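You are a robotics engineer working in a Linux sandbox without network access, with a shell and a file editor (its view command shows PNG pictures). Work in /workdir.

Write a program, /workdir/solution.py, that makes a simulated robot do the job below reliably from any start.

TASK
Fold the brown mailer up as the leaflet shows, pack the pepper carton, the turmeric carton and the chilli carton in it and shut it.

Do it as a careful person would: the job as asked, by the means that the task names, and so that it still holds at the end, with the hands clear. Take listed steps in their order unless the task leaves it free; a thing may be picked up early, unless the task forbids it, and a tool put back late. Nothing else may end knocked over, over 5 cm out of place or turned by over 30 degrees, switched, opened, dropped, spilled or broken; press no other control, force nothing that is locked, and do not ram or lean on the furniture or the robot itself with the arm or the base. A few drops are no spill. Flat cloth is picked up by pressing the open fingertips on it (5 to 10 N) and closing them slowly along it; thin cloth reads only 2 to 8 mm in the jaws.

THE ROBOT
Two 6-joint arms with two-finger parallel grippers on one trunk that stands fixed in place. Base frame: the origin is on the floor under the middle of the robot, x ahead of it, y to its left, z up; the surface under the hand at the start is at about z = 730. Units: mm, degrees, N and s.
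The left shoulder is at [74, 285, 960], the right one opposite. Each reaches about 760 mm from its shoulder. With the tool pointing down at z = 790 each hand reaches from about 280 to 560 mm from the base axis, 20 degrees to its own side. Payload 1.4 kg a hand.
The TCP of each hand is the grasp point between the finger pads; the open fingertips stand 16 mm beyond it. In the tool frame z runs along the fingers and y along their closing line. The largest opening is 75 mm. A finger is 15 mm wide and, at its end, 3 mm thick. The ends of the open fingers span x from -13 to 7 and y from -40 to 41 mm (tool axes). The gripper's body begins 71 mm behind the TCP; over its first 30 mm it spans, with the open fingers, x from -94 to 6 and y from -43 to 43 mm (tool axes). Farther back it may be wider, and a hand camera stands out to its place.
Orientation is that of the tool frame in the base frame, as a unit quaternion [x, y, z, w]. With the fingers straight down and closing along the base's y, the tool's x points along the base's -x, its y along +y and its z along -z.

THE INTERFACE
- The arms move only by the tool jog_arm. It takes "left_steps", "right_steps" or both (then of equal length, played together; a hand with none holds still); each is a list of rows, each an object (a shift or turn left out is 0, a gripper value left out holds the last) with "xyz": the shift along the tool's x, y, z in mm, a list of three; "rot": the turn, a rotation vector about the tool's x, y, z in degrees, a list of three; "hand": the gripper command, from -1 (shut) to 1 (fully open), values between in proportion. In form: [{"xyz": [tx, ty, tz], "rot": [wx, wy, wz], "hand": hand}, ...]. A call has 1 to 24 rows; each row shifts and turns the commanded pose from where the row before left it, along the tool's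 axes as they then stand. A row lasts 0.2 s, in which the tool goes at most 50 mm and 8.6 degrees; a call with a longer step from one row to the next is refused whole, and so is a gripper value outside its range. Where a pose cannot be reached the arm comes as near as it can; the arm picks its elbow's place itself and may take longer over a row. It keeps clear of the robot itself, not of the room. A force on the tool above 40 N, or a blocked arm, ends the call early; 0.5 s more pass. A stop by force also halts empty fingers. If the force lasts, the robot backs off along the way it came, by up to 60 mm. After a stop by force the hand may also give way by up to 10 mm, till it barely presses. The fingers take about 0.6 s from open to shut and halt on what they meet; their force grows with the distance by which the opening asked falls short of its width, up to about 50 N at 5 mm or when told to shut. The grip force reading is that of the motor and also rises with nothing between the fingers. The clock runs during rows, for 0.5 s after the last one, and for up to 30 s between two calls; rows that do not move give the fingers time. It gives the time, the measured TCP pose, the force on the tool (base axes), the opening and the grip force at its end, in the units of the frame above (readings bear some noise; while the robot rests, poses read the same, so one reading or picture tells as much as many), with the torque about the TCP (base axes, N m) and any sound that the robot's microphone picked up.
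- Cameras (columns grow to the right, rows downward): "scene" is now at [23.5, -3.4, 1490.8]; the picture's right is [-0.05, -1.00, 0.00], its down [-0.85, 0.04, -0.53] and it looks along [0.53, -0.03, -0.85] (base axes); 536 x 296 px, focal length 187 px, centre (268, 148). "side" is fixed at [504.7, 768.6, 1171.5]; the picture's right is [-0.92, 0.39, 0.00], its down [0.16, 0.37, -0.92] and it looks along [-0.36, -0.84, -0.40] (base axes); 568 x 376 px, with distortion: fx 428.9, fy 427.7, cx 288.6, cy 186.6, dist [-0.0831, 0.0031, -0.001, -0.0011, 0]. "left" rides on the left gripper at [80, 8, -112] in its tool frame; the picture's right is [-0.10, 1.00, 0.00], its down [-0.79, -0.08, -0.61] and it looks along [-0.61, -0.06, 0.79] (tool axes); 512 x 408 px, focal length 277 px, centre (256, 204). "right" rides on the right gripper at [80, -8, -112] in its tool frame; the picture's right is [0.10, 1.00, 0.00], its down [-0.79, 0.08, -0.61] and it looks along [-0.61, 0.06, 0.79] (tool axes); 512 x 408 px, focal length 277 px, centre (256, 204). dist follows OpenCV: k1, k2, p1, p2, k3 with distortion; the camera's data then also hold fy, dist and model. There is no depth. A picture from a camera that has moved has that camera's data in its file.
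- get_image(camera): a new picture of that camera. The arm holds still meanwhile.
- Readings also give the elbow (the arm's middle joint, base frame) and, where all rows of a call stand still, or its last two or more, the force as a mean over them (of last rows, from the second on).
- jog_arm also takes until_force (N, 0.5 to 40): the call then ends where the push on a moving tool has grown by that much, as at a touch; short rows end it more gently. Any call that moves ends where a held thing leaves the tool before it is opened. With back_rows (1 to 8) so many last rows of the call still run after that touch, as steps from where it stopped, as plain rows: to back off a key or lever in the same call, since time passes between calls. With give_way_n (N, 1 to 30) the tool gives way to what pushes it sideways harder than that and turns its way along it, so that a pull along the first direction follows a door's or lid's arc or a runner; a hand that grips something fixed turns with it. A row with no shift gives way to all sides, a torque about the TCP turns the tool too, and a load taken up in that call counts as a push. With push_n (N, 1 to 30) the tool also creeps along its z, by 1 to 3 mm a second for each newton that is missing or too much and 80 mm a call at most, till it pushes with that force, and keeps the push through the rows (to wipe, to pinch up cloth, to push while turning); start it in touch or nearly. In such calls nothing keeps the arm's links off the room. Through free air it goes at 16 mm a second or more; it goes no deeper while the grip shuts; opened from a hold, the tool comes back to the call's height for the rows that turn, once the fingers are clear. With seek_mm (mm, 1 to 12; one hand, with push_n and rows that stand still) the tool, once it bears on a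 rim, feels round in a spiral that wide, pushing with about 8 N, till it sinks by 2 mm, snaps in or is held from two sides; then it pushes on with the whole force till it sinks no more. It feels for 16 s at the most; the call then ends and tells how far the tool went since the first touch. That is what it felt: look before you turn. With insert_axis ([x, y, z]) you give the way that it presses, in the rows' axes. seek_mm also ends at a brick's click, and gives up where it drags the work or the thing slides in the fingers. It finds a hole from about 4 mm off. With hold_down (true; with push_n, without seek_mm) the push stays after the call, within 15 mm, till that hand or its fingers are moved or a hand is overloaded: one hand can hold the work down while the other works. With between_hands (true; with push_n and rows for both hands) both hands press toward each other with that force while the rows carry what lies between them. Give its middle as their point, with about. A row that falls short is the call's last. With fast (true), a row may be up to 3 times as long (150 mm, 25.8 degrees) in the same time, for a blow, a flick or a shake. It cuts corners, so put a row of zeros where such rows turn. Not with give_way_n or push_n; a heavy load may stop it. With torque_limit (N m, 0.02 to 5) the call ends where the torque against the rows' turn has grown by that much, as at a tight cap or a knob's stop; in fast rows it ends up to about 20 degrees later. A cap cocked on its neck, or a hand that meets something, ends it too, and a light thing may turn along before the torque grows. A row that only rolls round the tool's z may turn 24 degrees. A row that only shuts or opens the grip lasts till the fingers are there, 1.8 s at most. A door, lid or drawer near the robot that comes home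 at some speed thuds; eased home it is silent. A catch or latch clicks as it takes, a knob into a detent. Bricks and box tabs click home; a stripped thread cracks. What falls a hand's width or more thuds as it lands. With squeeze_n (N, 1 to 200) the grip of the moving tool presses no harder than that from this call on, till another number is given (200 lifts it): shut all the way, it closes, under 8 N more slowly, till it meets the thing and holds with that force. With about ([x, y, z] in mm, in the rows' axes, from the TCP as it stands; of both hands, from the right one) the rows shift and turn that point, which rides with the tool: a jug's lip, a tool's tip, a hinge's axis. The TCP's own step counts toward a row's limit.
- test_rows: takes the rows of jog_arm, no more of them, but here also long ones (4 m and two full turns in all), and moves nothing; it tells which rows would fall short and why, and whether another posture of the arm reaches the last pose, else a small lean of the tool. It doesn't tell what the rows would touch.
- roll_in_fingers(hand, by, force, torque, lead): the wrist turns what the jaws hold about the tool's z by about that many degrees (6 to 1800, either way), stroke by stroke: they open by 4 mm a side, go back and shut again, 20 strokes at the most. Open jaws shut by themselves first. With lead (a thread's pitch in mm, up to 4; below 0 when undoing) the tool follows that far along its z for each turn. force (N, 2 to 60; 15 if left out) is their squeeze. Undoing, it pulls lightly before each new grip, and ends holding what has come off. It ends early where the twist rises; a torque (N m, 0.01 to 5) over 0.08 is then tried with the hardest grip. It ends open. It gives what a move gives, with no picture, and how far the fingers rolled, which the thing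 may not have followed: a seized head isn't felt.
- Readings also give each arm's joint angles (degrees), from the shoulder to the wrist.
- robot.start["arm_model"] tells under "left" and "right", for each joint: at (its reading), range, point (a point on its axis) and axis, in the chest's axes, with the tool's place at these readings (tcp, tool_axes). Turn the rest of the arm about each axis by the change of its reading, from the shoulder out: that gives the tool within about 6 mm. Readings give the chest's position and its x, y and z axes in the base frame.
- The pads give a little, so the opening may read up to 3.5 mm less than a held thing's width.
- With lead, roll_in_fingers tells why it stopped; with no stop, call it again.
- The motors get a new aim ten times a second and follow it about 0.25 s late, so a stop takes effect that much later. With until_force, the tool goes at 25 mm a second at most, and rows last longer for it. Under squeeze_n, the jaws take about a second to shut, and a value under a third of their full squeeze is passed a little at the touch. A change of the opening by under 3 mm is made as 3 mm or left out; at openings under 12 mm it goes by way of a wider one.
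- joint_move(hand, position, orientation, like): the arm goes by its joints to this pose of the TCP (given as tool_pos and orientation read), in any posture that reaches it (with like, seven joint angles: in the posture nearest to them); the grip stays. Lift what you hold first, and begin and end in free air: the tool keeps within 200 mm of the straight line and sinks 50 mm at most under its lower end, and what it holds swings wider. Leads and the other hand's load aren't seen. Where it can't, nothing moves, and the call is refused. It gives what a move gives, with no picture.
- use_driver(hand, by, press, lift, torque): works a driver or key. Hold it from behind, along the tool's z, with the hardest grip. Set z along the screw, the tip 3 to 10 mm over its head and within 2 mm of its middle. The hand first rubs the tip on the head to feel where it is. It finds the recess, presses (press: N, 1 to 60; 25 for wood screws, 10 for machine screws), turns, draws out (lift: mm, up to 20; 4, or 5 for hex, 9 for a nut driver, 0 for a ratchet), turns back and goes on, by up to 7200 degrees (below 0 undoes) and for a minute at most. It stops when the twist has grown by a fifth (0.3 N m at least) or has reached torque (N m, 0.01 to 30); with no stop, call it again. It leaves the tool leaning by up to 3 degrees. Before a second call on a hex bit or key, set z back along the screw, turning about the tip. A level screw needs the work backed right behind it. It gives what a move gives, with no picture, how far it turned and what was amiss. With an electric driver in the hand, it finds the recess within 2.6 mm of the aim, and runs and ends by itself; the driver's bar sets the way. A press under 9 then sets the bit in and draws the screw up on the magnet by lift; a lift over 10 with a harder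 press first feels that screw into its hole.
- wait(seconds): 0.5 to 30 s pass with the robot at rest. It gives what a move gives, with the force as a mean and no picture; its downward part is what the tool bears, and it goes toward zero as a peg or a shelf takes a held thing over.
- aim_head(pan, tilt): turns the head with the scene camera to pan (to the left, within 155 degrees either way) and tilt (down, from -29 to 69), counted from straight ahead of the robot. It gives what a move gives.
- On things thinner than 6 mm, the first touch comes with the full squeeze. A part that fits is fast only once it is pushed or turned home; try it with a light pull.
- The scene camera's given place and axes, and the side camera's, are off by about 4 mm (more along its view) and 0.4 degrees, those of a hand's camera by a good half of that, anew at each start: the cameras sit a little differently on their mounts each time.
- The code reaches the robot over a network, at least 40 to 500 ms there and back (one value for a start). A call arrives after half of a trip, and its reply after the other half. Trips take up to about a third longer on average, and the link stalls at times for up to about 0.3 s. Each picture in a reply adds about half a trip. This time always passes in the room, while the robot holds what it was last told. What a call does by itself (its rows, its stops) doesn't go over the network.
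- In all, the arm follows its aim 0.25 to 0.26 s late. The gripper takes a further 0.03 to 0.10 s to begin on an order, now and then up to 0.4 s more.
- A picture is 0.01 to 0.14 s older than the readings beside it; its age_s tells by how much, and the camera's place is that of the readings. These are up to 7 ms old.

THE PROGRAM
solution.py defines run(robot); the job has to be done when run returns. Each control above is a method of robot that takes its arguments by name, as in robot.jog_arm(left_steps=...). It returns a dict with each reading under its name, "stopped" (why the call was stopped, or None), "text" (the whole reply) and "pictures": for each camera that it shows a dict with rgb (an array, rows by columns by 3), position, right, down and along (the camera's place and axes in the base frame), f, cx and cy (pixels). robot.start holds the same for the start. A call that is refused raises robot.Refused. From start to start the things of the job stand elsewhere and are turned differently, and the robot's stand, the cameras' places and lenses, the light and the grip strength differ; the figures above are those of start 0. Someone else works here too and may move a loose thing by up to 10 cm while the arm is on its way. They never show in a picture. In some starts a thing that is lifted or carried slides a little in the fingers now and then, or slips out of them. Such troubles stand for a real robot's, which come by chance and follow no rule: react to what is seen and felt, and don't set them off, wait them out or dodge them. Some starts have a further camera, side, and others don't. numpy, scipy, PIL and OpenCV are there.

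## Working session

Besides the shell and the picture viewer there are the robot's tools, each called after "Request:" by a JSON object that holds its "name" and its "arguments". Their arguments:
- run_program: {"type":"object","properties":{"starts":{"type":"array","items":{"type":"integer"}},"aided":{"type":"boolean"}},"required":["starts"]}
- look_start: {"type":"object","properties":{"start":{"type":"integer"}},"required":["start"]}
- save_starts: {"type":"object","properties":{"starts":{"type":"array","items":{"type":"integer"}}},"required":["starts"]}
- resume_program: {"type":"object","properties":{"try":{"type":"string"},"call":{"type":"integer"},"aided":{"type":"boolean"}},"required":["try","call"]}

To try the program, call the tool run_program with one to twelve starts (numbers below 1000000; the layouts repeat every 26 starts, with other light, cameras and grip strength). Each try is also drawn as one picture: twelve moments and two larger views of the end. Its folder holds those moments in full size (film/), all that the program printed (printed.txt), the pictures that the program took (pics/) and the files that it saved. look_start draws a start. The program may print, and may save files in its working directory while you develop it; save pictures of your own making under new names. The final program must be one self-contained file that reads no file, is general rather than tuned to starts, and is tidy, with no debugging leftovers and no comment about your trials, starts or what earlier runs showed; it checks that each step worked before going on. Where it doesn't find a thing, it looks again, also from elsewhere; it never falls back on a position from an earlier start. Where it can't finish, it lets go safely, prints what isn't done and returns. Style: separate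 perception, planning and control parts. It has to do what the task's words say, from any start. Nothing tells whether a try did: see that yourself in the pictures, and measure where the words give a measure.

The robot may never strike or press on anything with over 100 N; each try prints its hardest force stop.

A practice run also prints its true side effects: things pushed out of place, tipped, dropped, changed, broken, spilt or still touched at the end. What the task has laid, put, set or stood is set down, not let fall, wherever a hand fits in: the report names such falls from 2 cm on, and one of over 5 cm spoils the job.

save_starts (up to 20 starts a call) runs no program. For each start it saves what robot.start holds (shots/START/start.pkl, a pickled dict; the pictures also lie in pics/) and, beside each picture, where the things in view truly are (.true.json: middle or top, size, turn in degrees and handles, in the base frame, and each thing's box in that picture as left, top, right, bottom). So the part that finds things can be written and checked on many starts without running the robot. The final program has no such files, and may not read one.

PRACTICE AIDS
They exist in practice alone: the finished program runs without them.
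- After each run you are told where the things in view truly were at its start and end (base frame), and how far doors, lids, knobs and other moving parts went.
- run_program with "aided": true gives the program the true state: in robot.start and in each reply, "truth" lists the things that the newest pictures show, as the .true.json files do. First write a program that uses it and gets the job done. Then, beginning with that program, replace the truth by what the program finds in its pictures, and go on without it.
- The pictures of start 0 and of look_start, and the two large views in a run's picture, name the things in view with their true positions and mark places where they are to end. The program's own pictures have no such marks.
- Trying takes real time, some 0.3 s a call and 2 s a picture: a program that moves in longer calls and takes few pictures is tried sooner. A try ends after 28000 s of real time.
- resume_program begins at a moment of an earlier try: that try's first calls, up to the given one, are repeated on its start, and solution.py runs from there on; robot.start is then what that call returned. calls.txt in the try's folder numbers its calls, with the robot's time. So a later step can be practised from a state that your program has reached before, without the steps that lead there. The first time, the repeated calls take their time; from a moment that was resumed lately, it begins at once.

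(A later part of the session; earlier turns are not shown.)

```bash
cd /workdir; sed -n 460,522p solution.py; sed -n 675,1034p solution.py; sed -n 1102,1152p solution.py
```

```text
class World:
    """What is known of the things on the board. The board's y points away from the robot."""
    LEAFLET_GAP, LEAFLET_LEAN = 28.0, np.radians(30)

    def __init__(self):
        self.board = self.mailer = None
        self.angles = {name: 0.0 for name in PANELS if name != 'base'}
        self.cartons, self.packed = {}, {}

    def note_carton(self, name, place=None):
        """A carton lies on the board, or in the mailer, with which it then rides; without a place it is lost from sight."""
        self.cartons.pop(name, None)
        self.packed.pop(name, None)
        if place is not None:
            local = inv(self.mailer) @ place
            if (np.abs(local[:2, 3]) < [72, 36]).all():
                self.packed[name] = local
            else:
                self.cartons[name] = place

    def board_margin(self, points):
        """How far inside the board's edge these points are."""
        return (BOARD / 2 - np.abs((points[..., :2] - self.board[:2, 3]) @ self.board[:2, :2])).min(-1)

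    def headroom(self, points):
        """How far points are above the board and in front of the leaflet."""
        height = points[:, 2] - BOARD_Z
        return height if self.board is None else np.minimum(height, self.before_leaflet(points) * np.cos(self.LEAFLET_LEAN))

    def before_leaflet(self, points):
        """How far points could go before they meet the leaflet, which leans back behind the board's far edge."""
        _, y, z = apply(inv(self.board), points).T
        return BOARD[1] / 2 + self.LEAFLET_GAP - y + z * np.tan(self.LEAFLET_LEAN)

    def card(self, frame=None):
        """Points all over the mailer, where it is or at another pose."""
        frame, folds = self.mailer if frame is None else frame, panel_frames(self.angles)
        return np.concatenate([apply(frame @ folds[name], points) for name, points in PANEL_POINTS.items()])

    def obstacles(self, but=None, frame=None):
        """Points on all that stands above the board; one carton may be left out, and the mailer put elsewhere."""
        points = [np.zeros((0, 3)) if self.mailer is None else self.card(frame)]
        points = np.concatenate(points + [apply(T, CARTON_TOP) for name, T in self.cartons.items() if name != but])
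        return points[points[:, 2] > BOARD_Z + 4]

    def lid_slope(self):
        return self.angles['back'] + self.angles['lid']

    def locked(self, side):
        """Whether a side wall stands by itself: one that is not latched springs half open."""
        return self.angles['outer' + SUFFIX[side]] > 80

    def free_to_roll(self, side):
        """Whether a side wall would pass the lid's wing, and its top come down on the back ear and not shut it out."""
        wing = 'wing' + SUFFIX[side]
        return self.angles['back'] > 79 and apply(panel_frames(self.angles)[wing], PANEL_POINTS[wing])[:, 1].min() > 41

    def loose_flaps(self):
        """The creases that a passing hand can turn."""
        ears = [ear + S for side, S in SUFFIX.items() for ear in ('fear', 'bear') if not self.locked(side)]
        return ['lid', 'tuck', 'wingR', 'wingL'] + ears + ['front', 'back'] * (len(ears) == 4)


def lineage(name):
    return [] if name == 'base' else lineage(PANELS[name][0]) + [name]


class Edges:
    """Short straight pieces of the mailer's cut edges and creases, and of the board's rim."""
    SAMPLES = 8
    BOARD = len(PANELS)

    def __init__(self):
        rows = []
        for k, (parent, _, _, outline) in enumerate(PANELS.values()):
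            for points in self.pieces(outline, 22):
                along = unit(points[-1] - points[0])
                beside = set(panel_at(points.mean(0) + np.outer([-1, 1], np.cross(along, Z))).tolist()) - {k}
                if beside <= {-1, NUMBER.get(parent)}:
                    rows.append((points, k, max(beside, default=-1)))
        corners = np.array([[1, 1, 0], [-1, 1, 0], [-1, -1, 0], [1, -1, 0]]) * [*BOARD / 2, 0]
        rows += [(points, self.BOARD, -1) for points in self.pieces(corners, 45)]
        self.points, self.panel, self.mate = map(np.array, zip(*rows))
        self.moved_by = np.array([[crease in lineage(name) for crease in CREASES] for name in [*PANELS, 'base']])[self.panel]

    def pieces(self, outline, longest):
        for a, b in zip(outline, np.roll(outline, -1, 0)):
            count = int(np.ceil(np.linalg.norm(b - a) / longest))
            if np.linalg.norm(b - a) > 8:
                t = (np.arange(count * self.SAMPLES) + 0.5) / (count * self.SAMPLES)
                yield from (a + (b - a) * t[:, None]).reshape(count, -1, 3)


EDGES = Edges()


def covered(points, eye, frames, exempt=lambda panel: False):
    """Which points lie behind a panel of the mailer."""
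    hidden = np.zeros(points.shape[:-1], bool)
    way = np.linalg.norm(points - eye, axis=-1)
    for k, T in enumerate(frames):
        p, e = (points - T[:3, 3]) @ T[:3, :3], (eye - T[:3, 3]) @ T[:3, :3]
        t = p[..., 2] / (p[..., 2] - e[2] + 1e-9)
        hidden |= (t * way > 1.5) & (t < 1) & (panel_at(p + t[..., None] * (e - p)) == k) & np.logical_not(exempt(k))
    return hidden


class Sighting:
    """The pieces of edge that a picture should show, and how strongly it shows an edge at each offset across them."""
    PAD = 9

    def __init__(self, picture, mailer, board, angles, reach, wanted=True):
        self.picture, eye = picture, picture.camera[:3, 3]
        self.frames = np.array([mailer @ F for F in panel_frames(angles).values()] + [board])
        self.reach, index = reach, np.flatnonzero(np.broadcast_to(wanted, len(EDGES.panel)))
        frames, flat = self.frames[EDGES.panel[index]], EDGES.points[index].copy()
        local_eye = np.einsum('nji,nj->ni', frames[:, :3, :3], eye - frames[:, :3, 3])
        on_board, crease = EDGES.panel[index] == EDGES.BOARD, EDGES.mate[index] >= 0
        side_seen = ((local_eye - flat[:, 0]) * np.cross(flat[:, -1] - flat[:, 0], Z)).sum(1) > 0
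        flat[..., 2] = np.select([crease, on_board & side_seen], [0.8 * np.sign(local_eye[:, 2]), -BOARD_THICKNESS])[:, None]
        points = flat @ frames[:, :3, :3].transpose(0, 2, 1) + frames[:, None, :3, 3]
        pixels, depth = picture.project(points)
        own = lambda k: ((EDGES.panel[index] == k) | (EDGES.mate[index] == k))[:, None]
        shown = (picture.sample(picture.free, pixels) > 0.99) & (depth > 30) & ~covered(points, eye, self.frames[:-1], own)
        run = pixels[:, -1] - pixels[:, 0]
        length = np.linalg.norm(run, axis=1)
        keep = (shown.sum(1) >= 5) & (length > 2.5) & (depth.min(1) > 30)
        self.index, self.points, self.on_board = index[keep], points[keep].mean(1), on_board[keep]
        if not keep.any():
            return
        self.pixels, shown, frames = pixels[keep].mean(1), shown[keep], frames[keep]
        self.normals = run[keep] @ [[0, 1], [-1, 0]] / length[keep, None]
        local = apply(inv(picture.camera), self.points)
        slant = (self.normals * local[:, :2]).sum(1) / local[:, 2]
        self.gradient = np.column_stack([self.normals, -slant]) * picture.f / local[:, 2:] @ picture.camera[:3, :3].T
        fold = np.array([0.0] + [angles[name] for name in CREASES] + [0.0])[EDGES.panel[self.index]]
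        self.band = crease[keep] & (np.abs(fold) < 25) & (local_eye[keep, 2] > 0)
        in_plane = np.linalg.norm(np.cross(self.gradient, frames[:, :3, 2]), axis=1)
        self.step = np.where(self.band, np.clip(in_plane, 0.6, 2.5), 1.0)
        self.weight = np.minimum(1, length[keep] * shown.mean(1) / 10) * np.where(self.on_board, 0.5, 1)
        offsets = np.arange(-reach - self.PAD, reach + self.PAD + 1)[:, None, None] * (self.step[:, None] * self.normals)
        grid = pixels[keep][:, None] + offsets.transpose(1, 0, 2)[:, :, None]
        free = picture.sample(picture.free, grid) * shown[:, None]
        profile = (picture.sample(picture.tones, grid) * free[..., None]).sum(2) / (free.sum(2)[..., None] + 1e-6)
        self.table = self.respond(profile, free.sum(2) > 3.5)

    def respond(self, profile, known):
        """Cut edges and folds show as a step or a thin dark line, flat creases as a dark band."""
        span = lambda data, a, b: sum(np.roll(data, -t, 1) for t in range(a, b + 1)) / (b - a + 1)
        light = profile[..., 0]
        step = (span(profile, 1, 2) - span(profile, -2, -1)) / STEP_SCALE
        line = (np.minimum(span(light, 2, 3), span(light, -3, -2)) - light) / LINE_SCALE
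        band = ((span(light, 4, 6) + span(light, -6, -4)) / 2 - span(light, -1, 1)
                - 0.3 * np.abs(span(light, 4, 6) - span(light, -6, -4))) / BAND_SCALE
        power = np.where(self.band[:, None], np.maximum(band, 0) ** 2, (step ** 2).sum(2) + np.maximum(line, 0) ** 2)
        strength = np.log1p(power) * (np.where(self.band[:, None], span(known * 1.0, -6, 6), span(known * 1.0, -3, 3)) > 0.99)
        return np.tanh(np.maximum(strength - span(strength, -5, 5), 0) / PEAK_SCALE)[:, self.PAD:-self.PAD]

    def peaks(self):
        """The offset (pixels) and strength of the likeliest edge across each piece."""
        ticks = np.arange(-self.reach, self.reach + 1)
        best = (self.table * np.exp(-0.5 * (ticks / self.reach) ** 2)).argmax(1)
        near = self.table ** 2 * (np.abs(ticks - ticks[best, None]) <= 2)
        return (near @ ticks) / (near.sum(1) + 1e-9) * self.step, self.table[np.arange(len(best)), best]

    def support(self):
        """How well each piece is borne out close to its expected place."""
        return self.table[:, self.reach - 1:self.reach + 2].max(1)


def twists(T):
    """Columns of (turn, shift) for a degree about, and a millimetre along, each axis of a frame."""
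    turns = T[:3, :3] * np.pi / 180
    return np.block([[turns, np.zeros((3, 3))], [np.cross(T[:3, 3], turns.T).T, T[:3, :3]]])


def hinge_twist(T, point, axis):
    turn = T[:3, :3] @ axis * np.pi / 180
    return np.r_[turn, np.cross(apply(T, point), turn)]


def joined(sightings, part):
    """One array for the pieces of all pictures."""
    return np.concatenate([part(seen) for seen in sightings] or [[]])


class Tracker:
    """Keeps the mailer's pose, its fold angles and the arms' calibration in step with the pictures (a Kalman filter).

    The state ends with what holds for one look only: how the mailer rocks, and how each hand wobbles."""
    MAILER, BOARD, FOLDS = slice(0, 3), slice(3, 6), slice(6, 22)
    ARM, KEPT, ROCK = {RIGHT: slice(22, 46), LEFT: slice(46, 70)}, slice(0, 70), slice(70, 73)
    LEVEL, UPRIGHT = [3, 4, 2], [0, 1, 5]
    ARM_SPREAD = [0.7] * 3 + [7, 7, 3] + [1.2, 1.5, 1.5, 2.2, 2.2, 2.5] + [0.5, 1.2, 1.2, 1.2, 1.2, 0.7] + [0.3] * 3 + [1.5, 1.5, 2.5]
    ROCK_SPREAD, WOBBLE_SPREAD = [0.7, 0.7, 0.7], [0.25] * 3 + [0.8] * 3
    FINGERTIPS = np.array([[6.3, -39.5, 16.0], [6.3, 39.5, 16.0]])
    UNSURE, BORNE_OUT, WELL_BORNE_OUT = 3.0, 0.6, 0.76

    def __init__(self, arms, world):
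        self.arms, self.world = arms, world
        self.cov = np.diag(np.r_[[5, 5, 1.5], [6, 6, 0.7], [0.3] * 16, self.ARM_SPREAD * 2] ** 2)
        self.random = np.random.default_rng(0)
        self.pictures, self.fits = [], dict.fromkeys(arms, 0)

    def loosened(self, cov, shift, turn, folds):
        more = np.zeros(len(cov))
        more[self.MAILER] = np.square([shift, shift, turn])
        more[self.FOLDS] = np.maximum(np.square([folds.get(name, 0.0) for name in CREASES]) - np.diag(cov)[self.FOLDS], 0)
        return cov + np.diag(more)

    def loosen(self, shift=0.0, turn=0.0, **folds):
        """The mailer may have moved, and these creases turned, by about so much."""
        self.cov = self.loosened(self.cov, shift, turn, folds)

    def settle(self, **folds):
        """These creases are known to be at these angles."""
        self.world.angles.update(folds)
        rows = [self.FOLDS.start + CREASES.index(name) for name in folds]
        self.cov[rows] = self.cov[:, rows] = 0
        self.cov[rows, rows] = 1

    def doubts(self, cov):
        return dict(zip(CREASES, np.sqrt(np.diag(cov)[self.FOLDS])))

    def knows_arms(self, closely=False):
        """Whether both arms have been seen in a first few postures, or in many."""
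        return min(self.fits.values()) >= (8 if closely else 2)

    def wobble(self, picture):
        first = self.ROCK.stop + 6 * self.pictures.index(picture)
        return slice(first, first + 6)

    def gather(self):
        w, x = self.world, np.zeros(self.ROCK.stop + 6 * len(self.pictures))
        x[self.MAILER], x[self.BOARD] = ([*T[:2, 3], heading(T)] for T in (w.mailer, w.board))
        x[self.FOLDS] = [w.angles[name] for name in CREASES]
        for side, arm in self.arms.items():
            x[self.ARM[side]] = arm.errors
        return x

    def adopt(self, x):
        w = self.world
        w.mailer, w.board = level(*x[self.MAILER], BOARD_Z + 1), level(*x[self.BOARD], BOARD_Z)
        w.angles.update(zip(CREASES, x[self.FOLDS]))
        for side, arm in self.arms.items():
            arm.recalibrate(x[self.ARM[side]].copy())
        self.place_cameras(x)

    def place_cameras(self, x):
        for side, arm in self.arms.items():
            arm.set_errors(x[self.ARM[side]])
        for picture in self.pictures:
            if picture.arm:
                picture.follow_arm(x[self.wobble(picture)])

    def sight(self, x, reach, wanted=True):
        """The edges as they would lie in the pictures if the state were x."""
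        self.place_cameras(x)
        mailer = level(*x[self.MAILER], BOARD_Z + 1) @ nudge(np.zeros(3), np.insert(x[self.ROCK], [2, 2, 2], 0))
        model = mailer, level(*x[self.BOARD], BOARD_Z), dict(zip(CREASES, x[self.FOLDS]))
        return [seen for picture in self.pictures if len((seen := Sighting(picture, *model, reach, wanted)).index)]

    def slopes(self, seen):
        """By how many pixels each piece moves across itself for each part of the state."""
        lever, picture = np.column_stack([np.cross(seen.points, seen.gradient), seen.gradient]), seen.picture
        J, on_mailer = np.zeros((len(lever), self.ROCK.stop + 6 * len(self.pictures))), ~seen.on_board[:, None]
        mailer, board = (twists(pose(np.eye(3), T[:3, 3])) for T in seen.frames[[0, -1]])
        J[:, self.MAILER] = lever @ mailer[:, self.LEVEL] * on_mailer
        J[:, self.ROCK] = lever @ twists(seen.frames[0])[:, self.UPRIGHT] * on_mailer
        J[:, self.BOARD] = lever @ board[:, self.LEVEL] * ~on_mailer
        hinges = [hinge_twist(seen.frames[NUMBER[name]], *PANELS[name][1:3]) for name in CREASES]
        J[:, self.FOLDS] = lever @ np.transpose(hinges) * EDGES.moved_by[seen.index]
        if arm := picture.arm:
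            q = picture.joints
            links = arm.mount @ np.array(arm.kin.frames(q + arm.offsets(q)))
            joints = np.transpose([hinge_twist(*joint) for joint in zip(links, arm.kin.points, arm.kin.axes)])
            parts = [twists(pose(np.eye(3), arm.kin.base)), joints, joints * arm.swing(q), twists(picture.camera)]
            J[:, self.ARM[arm.side]] = -lever @ np.hstack(parts)
            J[:, self.wobble(picture)] = -lever @ twists(picture.tool)
        return J

    def search(self, x, cov, wanted):
        """The likeliest state over a wide range, found by drawing ever closer samples."""
        J = joined(self.sight(x, 2, wanted), lambda seen: self.slopes(seen) / seen.step[:, None])
        if len(J) < 8:
            return x
        spread = np.sqrt(np.percentile(((J @ cov) * J).sum(1), 80))
        reach = int(np.clip(3 * spread, 6, 70))
        sightings = self.sight(x, reach, wanted)
        table, weight = joined(sightings, lambda seen: seen.table), joined(sightings, lambda seen: seen.weight)
        values, vectors = np.linalg.eigh(cov)
        root = vectors * np.sqrt(np.maximum(values, 0))
        _, sizes, modes = np.linalg.svd(J @ root, full_matrices=False)
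        basis = root @ modes[sizes >= min(0.3 * np.sqrt(len(J)), sizes[0])].T
        moves, rows, ticks = np.float32(J @ basis), np.arange(len(J)), np.arange(-reach, reach + 1)

        def scores(z, width):
            soft = (table[:, :, None] * np.exp(-0.5 * ((ticks[:, None] - ticks) / width) ** 2, dtype=np.float32)).max(1)
            soft = np.pad((soft - soft.mean(1, keepdims=True) * (reach > 12)) * weight[:, None], ((0, 0), (1, 1)))
            cells = np.clip(np.float32(z) @ moves.T + reach + 1.5, 0, len(ticks) + 1).astype(np.int32)
            return soft[rows, cells].sum(1) - 0.25 * (z ** 2).sum(1)

        z, width = self.random.normal(size=(6000, basis.shape[1])) * 1.2, max(spread / 4, 1.5)
        whitening = 1 / np.sqrt((moves ** 2).mean(0))
        for _ in range(9):
            best = z[np.argsort(scores(z, width))[-40:]]
            z = np.repeat(best, 40, 0)
            z += self.random.normal(size=z.shape) * np.minimum(0.7 * width * whitening, 0.6) * (np.arange(len(z)) % 40 > 0)[:, None]
            width = max(0.72 * width, 1.2)
        return x + basis @ best[-1]

    def scan(self, x, crease, unsure):
        """The angle at which the panels on a crease are borne out best: it may have been missed, but hardly folded much further."""
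        k = self.FOLDS.start + CREASES.index(crease)
        others = [n for n, name in enumerate(CREASES) if name in unsure and crease in lineage(name)[:-1]]
        wanted = EDGES.moved_by[:, CREASES.index(crease)] & ~(EDGES.moved_by[:, others].any(1) & (EDGES.mate != NUMBER[crease]))
        wanted &= (EDGES.panel != NUMBER[crease]) | (EDGES.mate < 0)

        def score(angle):
            sightings = self.sight(np.r_[x[:k], angle, x[k + 1:]], 2, wanted)
            surprise = min(0.25 * ((angle - x[k]) / unsure[crease]) ** 2, 2.0)
            return joined(sightings, lambda seen: (seen.support() - 0.3) * seen.weight).sum() - surprise

        return max([x[k], *np.arange(-46, min(x[k] + 34, 136), 2.0)], key=score)

    def hunt(self, pictures):
        """Places (x, y, yaw) far around the last one at which the mailer's edges lie best on like edges of the pictures."""
        world, yaws = self.world, np.arange(-52, 53, 4.0)
        shifts = np.mgrid[-138:139:6, -138:139:6, :1].reshape(3, -1).T
        scores = np.zeros((len(yaws), len(shifts)))
        for picture in pictures:
            maps = picture.edge_maps()
            for row, yaw in zip(scores, yaws):
                seen = Sighting(picture, world.mailer @ pose(rot(Z, yaw)), world.board, world.angles, 1, EDGES.panel < EDGES.BOARD)
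                if len(seen.index):
                    pixels = np.clip(picture.project(seen.points + shifts[:, None])[0] + 0.5, 0, np.array(maps.shape[1::-1]) - 1).astype(int)
                    ways = np.rint(np.arctan2(*seen.normals.T[::-1]) / np.pi * maps.shape[2]).astype(int) % maps.shape[2]
                    row += maps[pixels[..., 1], pixels[..., 0], ways] @ seen.weight
        for _ in range(3):
            k, n = np.unravel_index(scores.argmax(), scores.shape)
            yield [*(world.mailer[:3, 3] + shifts[n])[:2], heading(world.mailer) + yaws[k]]
            scores[np.ix_(np.abs(yaws - yaws[k]) < 10, np.linalg.norm(shifts - shifts[n], axis=1) < 20)] = -np.inf

    def fingertips(self, picture):
        """Rows of (slopes, miss in pixels) that tie the camera's seat to the open fingertips in its picture."""
        rows, seat = [], slice(self.ARM[picture.arm.side].stop - 6, self.ARM[picture.arm.side].stop)
        for tip in apply(picture.tool, self.FINGERTIPS):
            pixel, _ = picture.project(tip)
            grid = pixel + np.dstack(np.meshgrid(np.arange(-12, 12, 0.25), np.arange(-12, 16, 0.25)))
            light = np.exp(picture.sample(picture.tones, grid)[..., 0])
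            dark, bright = np.percentile(light[-16:], 20), np.percentile(light[:12], 5)
            finger = light < (dark + bright) / 2
            top = finger.any(1).argmax()
            cap = grid[top:top + 8][finger[top:top + 8]]
            if bright > 2 * dark and finger[top:].any(1).all() and 12 < top < 84 and np.ptp(cap[:, 0]) < 9:
                miss = np.array([cap[:, 0].mean(), cap[0, 1]]) - pixel
                J = np.zeros((2, self.ROCK.stop + 6 * len(self.pictures)))
                moved = [picture.camera @ inv(nudge(np.zeros(3), change)) @ inv(picture.camera) for change in np.eye(6)]
                J[:, seat] = np.transpose([picture.project(apply(T, tip))[0] - pixel for T in moved])
                if miss @ np.linalg.solve(J[:, seat] @ self.cov[seat, seat] @ J[:, seat].T + np.eye(2), miss) < 14:
                    rows += zip(J, miss)
        return rows

    def refine(self, prior, x, cov, wanted=True):
        """The state and its covariance after pulling each piece to the edge next to it."""
        after = cov
        for reach in (4, 3, 3):
            sightings = self.sight(x, reach, wanted)
            if not sightings:
                break
            miss, strength = joined(sightings, lambda seen: np.transpose(seen.peaks())).T
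            noise = 1.0 + (0.8 * joined(sightings, lambda seen: np.linalg.norm(seen.gradient, axis=1))) ** 2
            weight = joined(sightings, lambda seen: seen.weight) * np.maximum(strength - 0.15, 0) / (noise + miss ** 2)
            J = joined(sightings, self.slopes)
            for picture in self.pictures:
                for row, off in self.fingertips(picture) if picture.arm and picture.opening > 73 else ():
                    J, miss, weight = np.vstack([J, row]), np.r_[miss, off], np.r_[weight, 0.5]
            after = np.linalg.solve(np.eye(len(x)) + cov @ (J.T * weight) @ J, cov)
            x = prior + after @ (J.T * weight) @ (miss + J @ (x - prior))
        return x, (after + after.T) / 2

    def fit(self, start, doubt):
        """The share of the mailer's edges that the pictures bear out, the state and its covariance, from a first guess."""
        cov = np.diag(np.r_[np.zeros(self.KEPT.stop), self.ROCK_SPREAD, self.WOBBLE_SPREAD * len(self.pictures)] ** 2)
        cov[self.KEPT, self.KEPT] = doubt
        unsure = {name: spread for name, spread in self.doubts(doubt).items() if spread > self.UNSURE}
        loose = EDGES.moved_by[:, [CREASES.index(name) for name in unsure]].sum(1)
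        sure = loose <= (np.isin(EDGES.panel, [NUMBER[name] for name in unsure]) & (EDGES.mate >= 0))
        prior, x = start.copy(), self.search(start, cov, sure)
        if unsure:
            x, _ = self.refine(prior, x, cov, sure)
        for crease in unsure:
            k = self.FOLDS.start + CREASES.index(crease)
            prior[k] = x[k] = self.scan(x, crease, unsure)
        x, cov = self.refine(prior, x, cov)
        self.sightings = self.sight(x, 2)
        weight = joined(self.sightings, lambda seen: seen.weight * ~seen.on_board)
        return joined(self.sightings, Sighting.support) @ weight / (weight.sum() + 3), x, cov[self.KEPT, self.KEPT]

    def update(self, pictures, far=False, or_else=None):
        """Fits the model to pictures, near the last pose or far around it, and keeps a fit that they bear out.

        Other fold angles may be given, which are tried too."""
        self.pictures = pictures
        before = self.gather()
        starts = [np.r_[place, before[self.MAILER.stop:]] for place in self.hunt(pictures)] if far else [before]
        if or_else:
            folds = list({**self.world.angles, **or_else}.values())
            starts += [np.r_[x[:self.FOLDS.start], folds, x[self.FOLDS.stop:]] for x in starts]
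        self.share, x, cov = max((self.fit(start, self.cov) for start in starts), key=lambda fit: fit[0])
        if 0.4 < self.share < self.WELL_BORNE_OUT and self.world.angles['front'] > 30:
            refolded = self.fit(x, self.loosened(cov, 1, 0.5, dict.fromkeys(self.world.loose_flaps(), 9)))
            if refolded[0] > self.share + 0.04:
                self.share, x, cov = refolded
        self.place_cameras(before)
        if self.share < self.BORNE_OUT:
            return False
        for side, arm in self.arms.items():
            self.fits[side] += any(picture.arm is arm for picture in pictures)
        self.cov = cov
        self.adopt(x)
        return True

class Eyes:
    """Takes pictures and keeps the world up to date with them."""

    def __init__(self, robot, arms, world):
        self.robot, self.arms, self.world = robot, arms, world
        self.tracker = Tracker(arms, world)

    def picture(self, side=None):
        """A picture from a hand's camera or the head's, without the robot and what it carries."""
        arm = self.arms.get(side)
        name = arm.name if arm else 'scene'
        picture = Picture(self.robot.get_image(camera=name)['pictures'][name], arm)
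        picture.hide(TRUNK)
        for other in self.arms.values():
            picture.hide(other.solids(other.joints(), other.width))
        return picture

    def find_blank(self, scene):
        """Looks all over the head's picture for the board and the flat blank."""
        view = TopView(scene, BOARD_Z)
        if self.world.board is None:
            self.world.board, _ = view.find_board()
        self.world.mailer = view.find_blank(self.world)[0] @ pose(p=Z)
        self.tracker.loosen(6, 2)
        return self.tracker.update([scene])

    def find_mailer(self, scene):
        """Looks in the head's picture for the mailer as it was last folded."""
        self.world.mailer = level(*next(self.tracker.hunt([scene])), BOARD_Z + 1)
        return True

    def find_cartons(self, pictures, names=CartonFinder.COLOURS, doubt=np.inf):
        """Notes the cartons that these pictures show, and tells by how much each may be off."""
        finders, doubts = [CartonFinder(picture, self.world) for picture in pictures], {}
        for name in names:
            if found := [sight for finder in finders if (sight := finder.find(name)) and sight[0] < doubt]:
                doubts[name], place = min(found, key=lambda sight: sight[0])
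                self.world.note_carton(name, place)
        return doubts

    def find_on_edge(self, picture, name):
        """Notes a carton that stands on its long edge on the board, and tells whether it does."""
        if (sight := CartonFinder(picture, self.world).find(name, CARTON_ON_EDGE)) and sight[0] < 6:
            self.world.note_carton(name, sight[1])
            return name in self.world.cartons
        return False


# ----------------------------------------------------------------------------------------------------------------------
# Planning
# ----------------------------------------------------------------------------------------------------------------------
```

```bash
cd /workdir; sed -n 1718,1804p solution.py; sed -n 1600,1646p solution.py; cat tools/tile.py; ls tools; cat runs/069_start1055/printed.txt runs/069_start1059/printed.txt
```

```text
class Driver:
    """Turns aims and joint paths into the robot's rows."""
    ROWS, ROW_MM, ROW_DEG = 24, 48.0, 8.3

    def __init__(self, robot):
        self.robot = robot
        self.arms = {side: Arm(side, robot.start) for side in (RIGHT, LEFT)}
        self.heard = ''

    def note(self, reply):
        for arm in self.arms.values():
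            arm.read(reply)
        self.heard += str(reply.get('heard') or '')

    def sounds(self):
        """What was heard since this was last asked."""
        heard, self.heard = self.heard, ''
        return heard

    def move(self, ways, speed=60.0, rest=0):
        """Each hand goes through its aims on straight lines; the hands pass aims of the same number together."""
        ways = {s: [self.arms[s].nearest(aim) for aim in (w if isinstance(w, list) else [w])] for s, w in ways.items()}
        count = max(map(len, ways.values()))
        ways = {s: [self.arms[s].aim] + w + w[-1:] * (count - len(w)) for s, w in ways.items()}
        paths = {s: [] for s in ways}
        for k in range(count):
            rows = max(self.rows_between(w[k], w[k + 1], speed) for w in ways.values())
            for s, w in ways.items():
                for t in np.arange(1, rows + 1) / rows:
                    aim = w[k].towards(w[k + 1], t)
                    q = self.arms[s].solve(aim)
                    if self.arms[s].kin.margin(q) < 0:
                        raise NoWay(f'the {self.arms[s].name} hand does not reach {aim.point.round()}')
                    paths[s].append((q, aim.opening))
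        self.play(paths, rest)
        for s, w in ways.items():
            self.arms[s].aim = w[-1]

    @staticmethod
    def rows_between(a, b, speed):
        way = np.linalg.norm(b.point - a.point) + np.linalg.norm(b.force - a.force) + abs(b.opening - a.opening) / 3
        return max(1, int(np.ceil(max(way / (0.2 * speed), np.linalg.norm(rotvec(a.R.T @ b.R)) / 6.0) - 1e-6)))

    def play(self, paths, rest=0):
        """Runs lists of (joint angles, opening), one entry a row or more where the step is too long."""
        count = max(map(len, paths.values())) + rest
        paths = {s: p + p[-1:] * (count - len(p)) for s, p in paths.items()}
        rows = {s: [] for s in paths}
        for k in range(count):
            poses = {s: self.arms[s].kin.fk(p[k][0]) for s, p in paths.items()}
            steps = {s: inv(self.arms[s].command) @ T for s, T in poses.items()}
            parts = 1 + int(max(self.haste(D, paths[s][max(k - 1, 0)][0], paths[s][k][0]) for s, D in steps.items()))
            for s, D in steps.items():
                rows[s] += self.split(self.arms[s], D, parts, paths[s][k][1], paths[s][-1][1])
                self.arms[s].command = poses[s]
        total = len(next(iter(rows.values())))
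        size = int(np.ceil(total / np.ceil(total / self.ROWS)))
        for k in range(0, total, size):
            reply = self.robot.jog_arm(**{self.arms[s].name + '_steps': r[k:k + size] for s, r in rows.items()})
            self.note(reply)
            hitch = reply['stopped'] or next((key for key in reply if 'out of reach' in key), None)
            if hitch:
                for s in rows:
                    self.arms[s].sent_opening = self.arms[s].width
                    self.arms[s].forget()
                raise (Slip if 'left the tool' in hitch else Trouble if reply['stopped'] else NoWay)(hitch)

    def haste(self, step, before, after):
        """How many rows a step is worth; an elbow that is almost straight has to go slowly."""
        elbow = max(min(before[2], after[2]), 20)
        shift, turn = np.linalg.norm(step[:3, 3]) / self.ROW_MM, np.linalg.norm(rotvec(step[:3, :3])) / self.ROW_DEG
        return max(shift * max(50 / elbow, 1) ** 2, turn, 5 * abs(after[2] - before[2]) / elbow)

    @staticmethod
    def split(arm, D, parts, opening, last_opening):
        turn = rotvec(D[:3, :3]) / parts
        rows = [{'xyz': (from_rotvec(turn * k).T @ D[:3, 3] / parts).round(4).tolist(), 'rot': turn.round(5).tolist()}
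                for k in range(parts)]
        change = abs(opening - arm.sent_opening)
        if change >= 3 or (change > 0.5 and opening == last_opening):
            rows[0]['hand'] = float(np.clip(opening / 37.5 - 1, -1, 1))
            arm.sent_opening = opening
        return rows

    def wait(self, seconds):
        self.note(self.robot.wait(seconds=seconds))

        away = [behind(48, 140, 0, (24, 5), 135), behind(46, 110, 0, (42, 10), 108), behind(44, 85, 0, (48, 14), 88), behind(44, 60, 0, (48, 14), 88),
                under(135, 78, 45, (48, 14), 88, 0, 18)]
        return way_in + self.back_rise() + [behind(72, 125, 3, (30, 6), 120, 8)], over, away

    def ear(self, side, wall):
        """A fingertip's way round an ear's crease, and away. The back wall gives, the less the lower its ear is pressed."""
        rest, ear, keys = self.world.angles[wall], wall[0] + 'ear', []
        if wall == 'front':
            table = [(-45, rest, (34, -73), (28, -3), 0), (0, rest, (36, -73), (32, -3), 0), (45, rest, (38, -73), (38, 0), 0),
                     (90, rest, (40, -73), (38, 0), 0), (130, rest, (41, -73), (34, 0), -10), (168, rest, (39, -73), (32, 0), -20)]
        else:
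            start = min(self.world.angles[ear + SUFFIX[side]] - 28, -45)
            table = [(start, rest, (29, 61), (42, 8), -90), (0, rest + 2, (30, 61), (44, 4), -90), (45, 87, (34, 64), (54, -10), -100),
                     (90, 85, (34, 65), (56, -22), -111), (125, 80, (34, 60), (53, -35), -123), (166, 74, (34, 58), (51, -41), -128)]
        for angle, tilt, (radius, v), lean, camera in table:
            frame = panel_frames({wall: tilt, ear + 'R': angle})[ear + 'R']
            aim = self.hand(side, lean=lean, camera=camera)(*apply(frame, [83 + radius, v, -4]), force=frame[:3, 2] * max(angle, 0) / 70)
            keys.append(Key(aim, {ear + SUFFIX[side]: max(angle, 0)}))
        return keys, [keys[4], Key(keys[4].aim.backed(60), {ear + SUFFIX[side]: 90, **({'back': 80} if wall == 'back' else {})})]

    def side_wall(self, side):
        """The inner finger's way under a side flap, up and over; then both fingers close on the double wall."""
        hand, S = self.hand(side, camera=-90, lean=(45, -10)), SUFFIX[side]

        def key(outer, over, lean, opening=0.0):
            frame = panel_frames({'outerR': outer, 'topR': over / 2, 'innerR': over / 2})['innerR']
            aim = hand(*apply(frame, [178, -6, -2]), force=frame[:3, 2] * min(over, 80) / 35, lean=lean, opening=opening, tip=(0, opening / 2 + 1, 16))
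            return Key(aim, {'outer' + S: outer, 'top' + S: over / 2, 'inner' + S: over / 2})

        under = [hand(228, -10, 24), hand(214, -10, 7), hand(180, -8, 7)]
        roll = [key(8, 6, (45, -10)), key(22, 20, (45, -14)), key(45, 41, (42, -20)), key(68, 60, (34, -26), 20), key(85, 80, (24, -28), 50),
                key(86, 110, (20, -28), 50)]
        shut = [Key(hand(79, -6, 27, lean=(10, -28), opening=26)), Key(self.wall_clamp(side, 0, 24), {'outer' + S: 90, 'top' + S: 88, 'inner' + S: 92})]
        return under, roll, shut

    def over_wall(self, side):
        """The inner finger's way onto a side wall that has sprung half open."""
        hand = self.hand(side, camera=-90, lean=(34, -28), opening=50, tip=(0, 26, 16))
        return [Key(hand(u, -6, z)) for u, z in ((98, 80), (92, 58), (55, 56))]

    def wall_clamp(self, side, tilt, opening=0, force=(0, 0, 0)):
        """A side wall between the fingers, which are tilted inwards: the outer one lies on its top, the inner one presses its foot."""
        slant = np.radians(tilt)
        beyond = (52 - self.CLAMP_Z) * np.tan(slant)
        u = 88 + beyond - max(opening, 8 + beyond) / 2 / np.cos(slant)
        return self.hand(side, camera=-90, lean=(-tilt, -28))(u, -6, self.CLAMP_Z, opening=opening, force=force)

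import sys,glob,os
from PIL import Image, ImageDraw
d='/workdir/runs/'+sys.argv[1]; want=list(map(int,sys.argv[3:]))
calls=[l.split() for l in open(d+'/calls.txt') if 'get_image' in l]
files=[f for f in sorted(glob.glob(d+"/pics/*.png"),key=lambda f:int(os.path.basename(f).split("_")[0])) if not os.path.basename(f).startswith('000')]
calls=calls[-len(files):]
m={int(c[0]):(f,c[1]) for c,f in zip(calls,files)}
ims=[(c,)+m[c] for c in want]; cols=3 if len(ims)<=9 else 4
o=Image.new('RGB',(512*cols,408*((len(ims)+cols-1)//cols)))
for i,(c,f,t) in enumerate(ims):
    im=Image.open(f).convert('RGB'); ImageDraw.Draw(im).text((4,4),f'{c} {t}s {os.path.basename(f)}',fill=(255,255,0))
    o.paste(im,((i%cols)*512,(i//cols)*408))
o.save(f'/workdir/v/{sys.argv[2]}.png')
ang.py
box.py
cal0.py
cal1.py
dbg.py
dev.py
ed.py
flat0.py
fric.py
geo.py
last.sh
lay.py
lib.py
mk.sh
mkcp.py
mock.py
opt.py
py
replay.py
steps.py
stiff.py
t_cart.py
t_cart1.py
t_cart2.py
t_flat.py
t_fold.py
t_hunt.py
t_pull.py
tile.py
tr.sh
up.py
While packing the pepper carton: left hand out of reach, approached as far as the arm can.
While packing the pepper carton: left hand out of reach, approached as far as the arm can.
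While packing the pepper carton: left hand out of reach, approached as far as the arm can.
While packing the pepper carton: left hand out of reach, approached as far as the arm can.
While packing the pepper carton: left hand out of reach, approached as far as the arm can.
Stopped: packing the pepper carton did not work.
Not done: packing the pepper carton, packing the turmeric carton, packing the chilli carton, pushing the cartons together, shutting the lid.
While packing the pepper carton: stopped in row 4 (left hand): the held thing left the tool; the commanded pose is now the measured one.
While packing the pepper carton: the pepper carton is not between the fingers.
While packing the pepper carton: the pepper carton is not between the fingers.
While packing the pepper carton: the pepper carton is not between the fingers.
While packing the pepper carton: the pepper carton is not between the fingers.
Stopped: packing the pepper carton did not work.
Not done: packing the pepper carton, packing the turmeric carton, packing the chilli carton, pushing the cartons together, shutting the lid.
```

```bash
cd /workdir; cat tools/replay.py; cat tools/mk.sh; grep get_image runs/069_start1059/calls.txt | tail -32 | tr '\n' ';'; echo; grep get_image runs/069_start1055/calls.txt | tail -32 | tr '\n' ';'; python3 tools/tile.py 069_start1058 a 154 156 183 184 190 192
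```

```text
# offline replay of the looks of a dev run
from lib import *
class FakeRobot:
    def __init__(s,start): s.start=start
def load(name):
    d=glob.glob(f'/workdir/runs/{name}')[0]; L=pickle.load(open(d+'/log.pkl','rb')); L['dir']=d
    L['files']=sorted(glob.glob(d+'/pics/*.png')); return L
def rgb_of(L,call):
    cam=L['log'][call]['args']['camera']; pos=np.array(L['log'][call]['reply']['shot']['position'])
    calls=[k for k,e in enumerate(L['log']) if e['call']=='get_image' and e['args']['camera']==cam]
    files=[f for f in L['files'] if f.endswith('_'+cam+'.png')]
    f=files[len(files)-len(calls)+calls.index(call)]
    return cv2.imread(f)[...,::-1].copy(),f
def setup(L,k):
    look=L['looks'][k]; st=look['state']; world=World(); world.__dict__.update(pickle.loads(pickle.dumps(st['world'])))
    arms={s:Arm(s,L['start']) for s in (RIGHT,LEFT)}
    for s,(command,aim,opening,errors,reading,width) in st['arms'].items():
        a=arms[s]; a.set_errors(errors); a.command,a.aim,a.sent_opening,a.reading,a.width=command,Aim(**aim),opening,reading,width
    tr=Tracker(arms,world); tr.cov=st['cov'].copy(); tr.fits=dict(st['fits']); pics=[]
    for call,side,readings in look['pictures']:
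        for s,(r,w) in readings.items(): arms[s].reading,arms[s].width=r,w
        rgb,f=rgb_of(L,call); shot=dict(L['log'][call]['reply']['shot'],rgb=rgb)
        p=Picture(shot,arms.get(side)); p.hide(TRUNK); p.shot=shot; p.file=f
        for o in arms.values(): p.hide(o.solids(o.joints(),o.width))
        pics.append(p)
    return tr,world,pics,look
def show(tr,pics,name='r',cols=2):
    ims=[]
    for p in pics:
        seen=[s for s in tr.sightings if s.picture is p]
        ims.append(draw(p.shot,seen[0],p,f'{tr.share:.2f}') if seen else p.shot['rgb'])
    tile(ims,cols,name)
#!/bin/bash
# mk.sh: final program.  mk.sh dev [STOP] [run:call ...]: with the practice wrapper
cd /workdir
parts="src/kin.py src/blank.py src/solid.py src/arms.py src/world.py src/pic.py src/track.py src/cartons.py src/route.py src/stage.py src/strokes.py src/drive.py src/job.py"
if [ "$1" = dev ]; then
python3 - "${@:2}" > /tmp/x_head.py <<'Q'
import sys,glob,pickle,zlib
stop=sys.argv[1] if len(sys.argv)>1 and sys.argv[1]!='-' else ''
S=[]
for a in sys.argv[2:]:
    r,c=a.split(':'); S.append(pickle.load(open(glob.glob(f'/workdir/runs/{r}/cp_{int(c):03d}.pkl')[0],'rb')))
print(f'\nEXPERIMENT=None\nSTOP={stop!r}\nRESUME={zlib.compress(pickle.dumps(S)).hex() if S else ""!r}')
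Q
cat $parts /tmp/x_head.py src/x_dev.py $EXP > solution.py
else cat $parts src/main.py > solution.py; fi
python3 -c "import ast;ast.parse(open('/workdir/solution.py').read())"; date
215 368.7 s get_image;216 368.8 s get_image;218 370.4 s get_image;219 370.5 s get_image;220 370.8 s get_image;223 375.8 s get_image;224 376.8 s get_image;225 376.9 s get_image;228 383.4 s get_image;230 386.1 s get_image;237 399.6 s get_image;238 399.7 s get_image;240 401.3 s get_image;241 401.4 s get_image;244 405.9 s get_image;246 408.6 s get_image;253 422.5 s get_image;254 422.6 s get_image;256 424.4 s get_image;257 424.5 s get_image;260 428.9 s get_image;262 431.7 s get_image;269 445.3 s get_image;270 445.4 s get_image;272 447.2 s get_image;273 447.3 s get_image;276 451.9 s get_image;278 454.6 s get_image;285 468.7 s get_image;286 468.8 s get_image;288 470.5 s get_image;289 470.6 s get_image;
187 405.6 s get_image;189 408.6 s get_image;203 443.4 s get_image;204 444.1 s get_image;207 454.7 s get_image;213 467.1 s get_image;215 472.0 s get_image;218 480.6 s get_image;224 494.6 s get_image;225 495.3 s get_image;227 498.2 s get_image;228 498.8 s get_image;231 507.1 s get_image;237 521.9 s get_image;238 522.5 s get_image;240 525.8 s get_image;241 526.5 s get_image;244 535.2 s get_image;250 549.4 s get_image;251 550.1 s get_image;253 552.8 s get_image;254 553.5 s get_image;257 561.8 s get_image;263 575.9 s get_image;264 576.6 s get_image;266 579.3 s get_image;267 579.9 s get_image;270 588.9 s get_image;276 603.8 s get_image;277 604.5 s get_image;279 607.3 s get_image;280 607.9 s get_image;
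```

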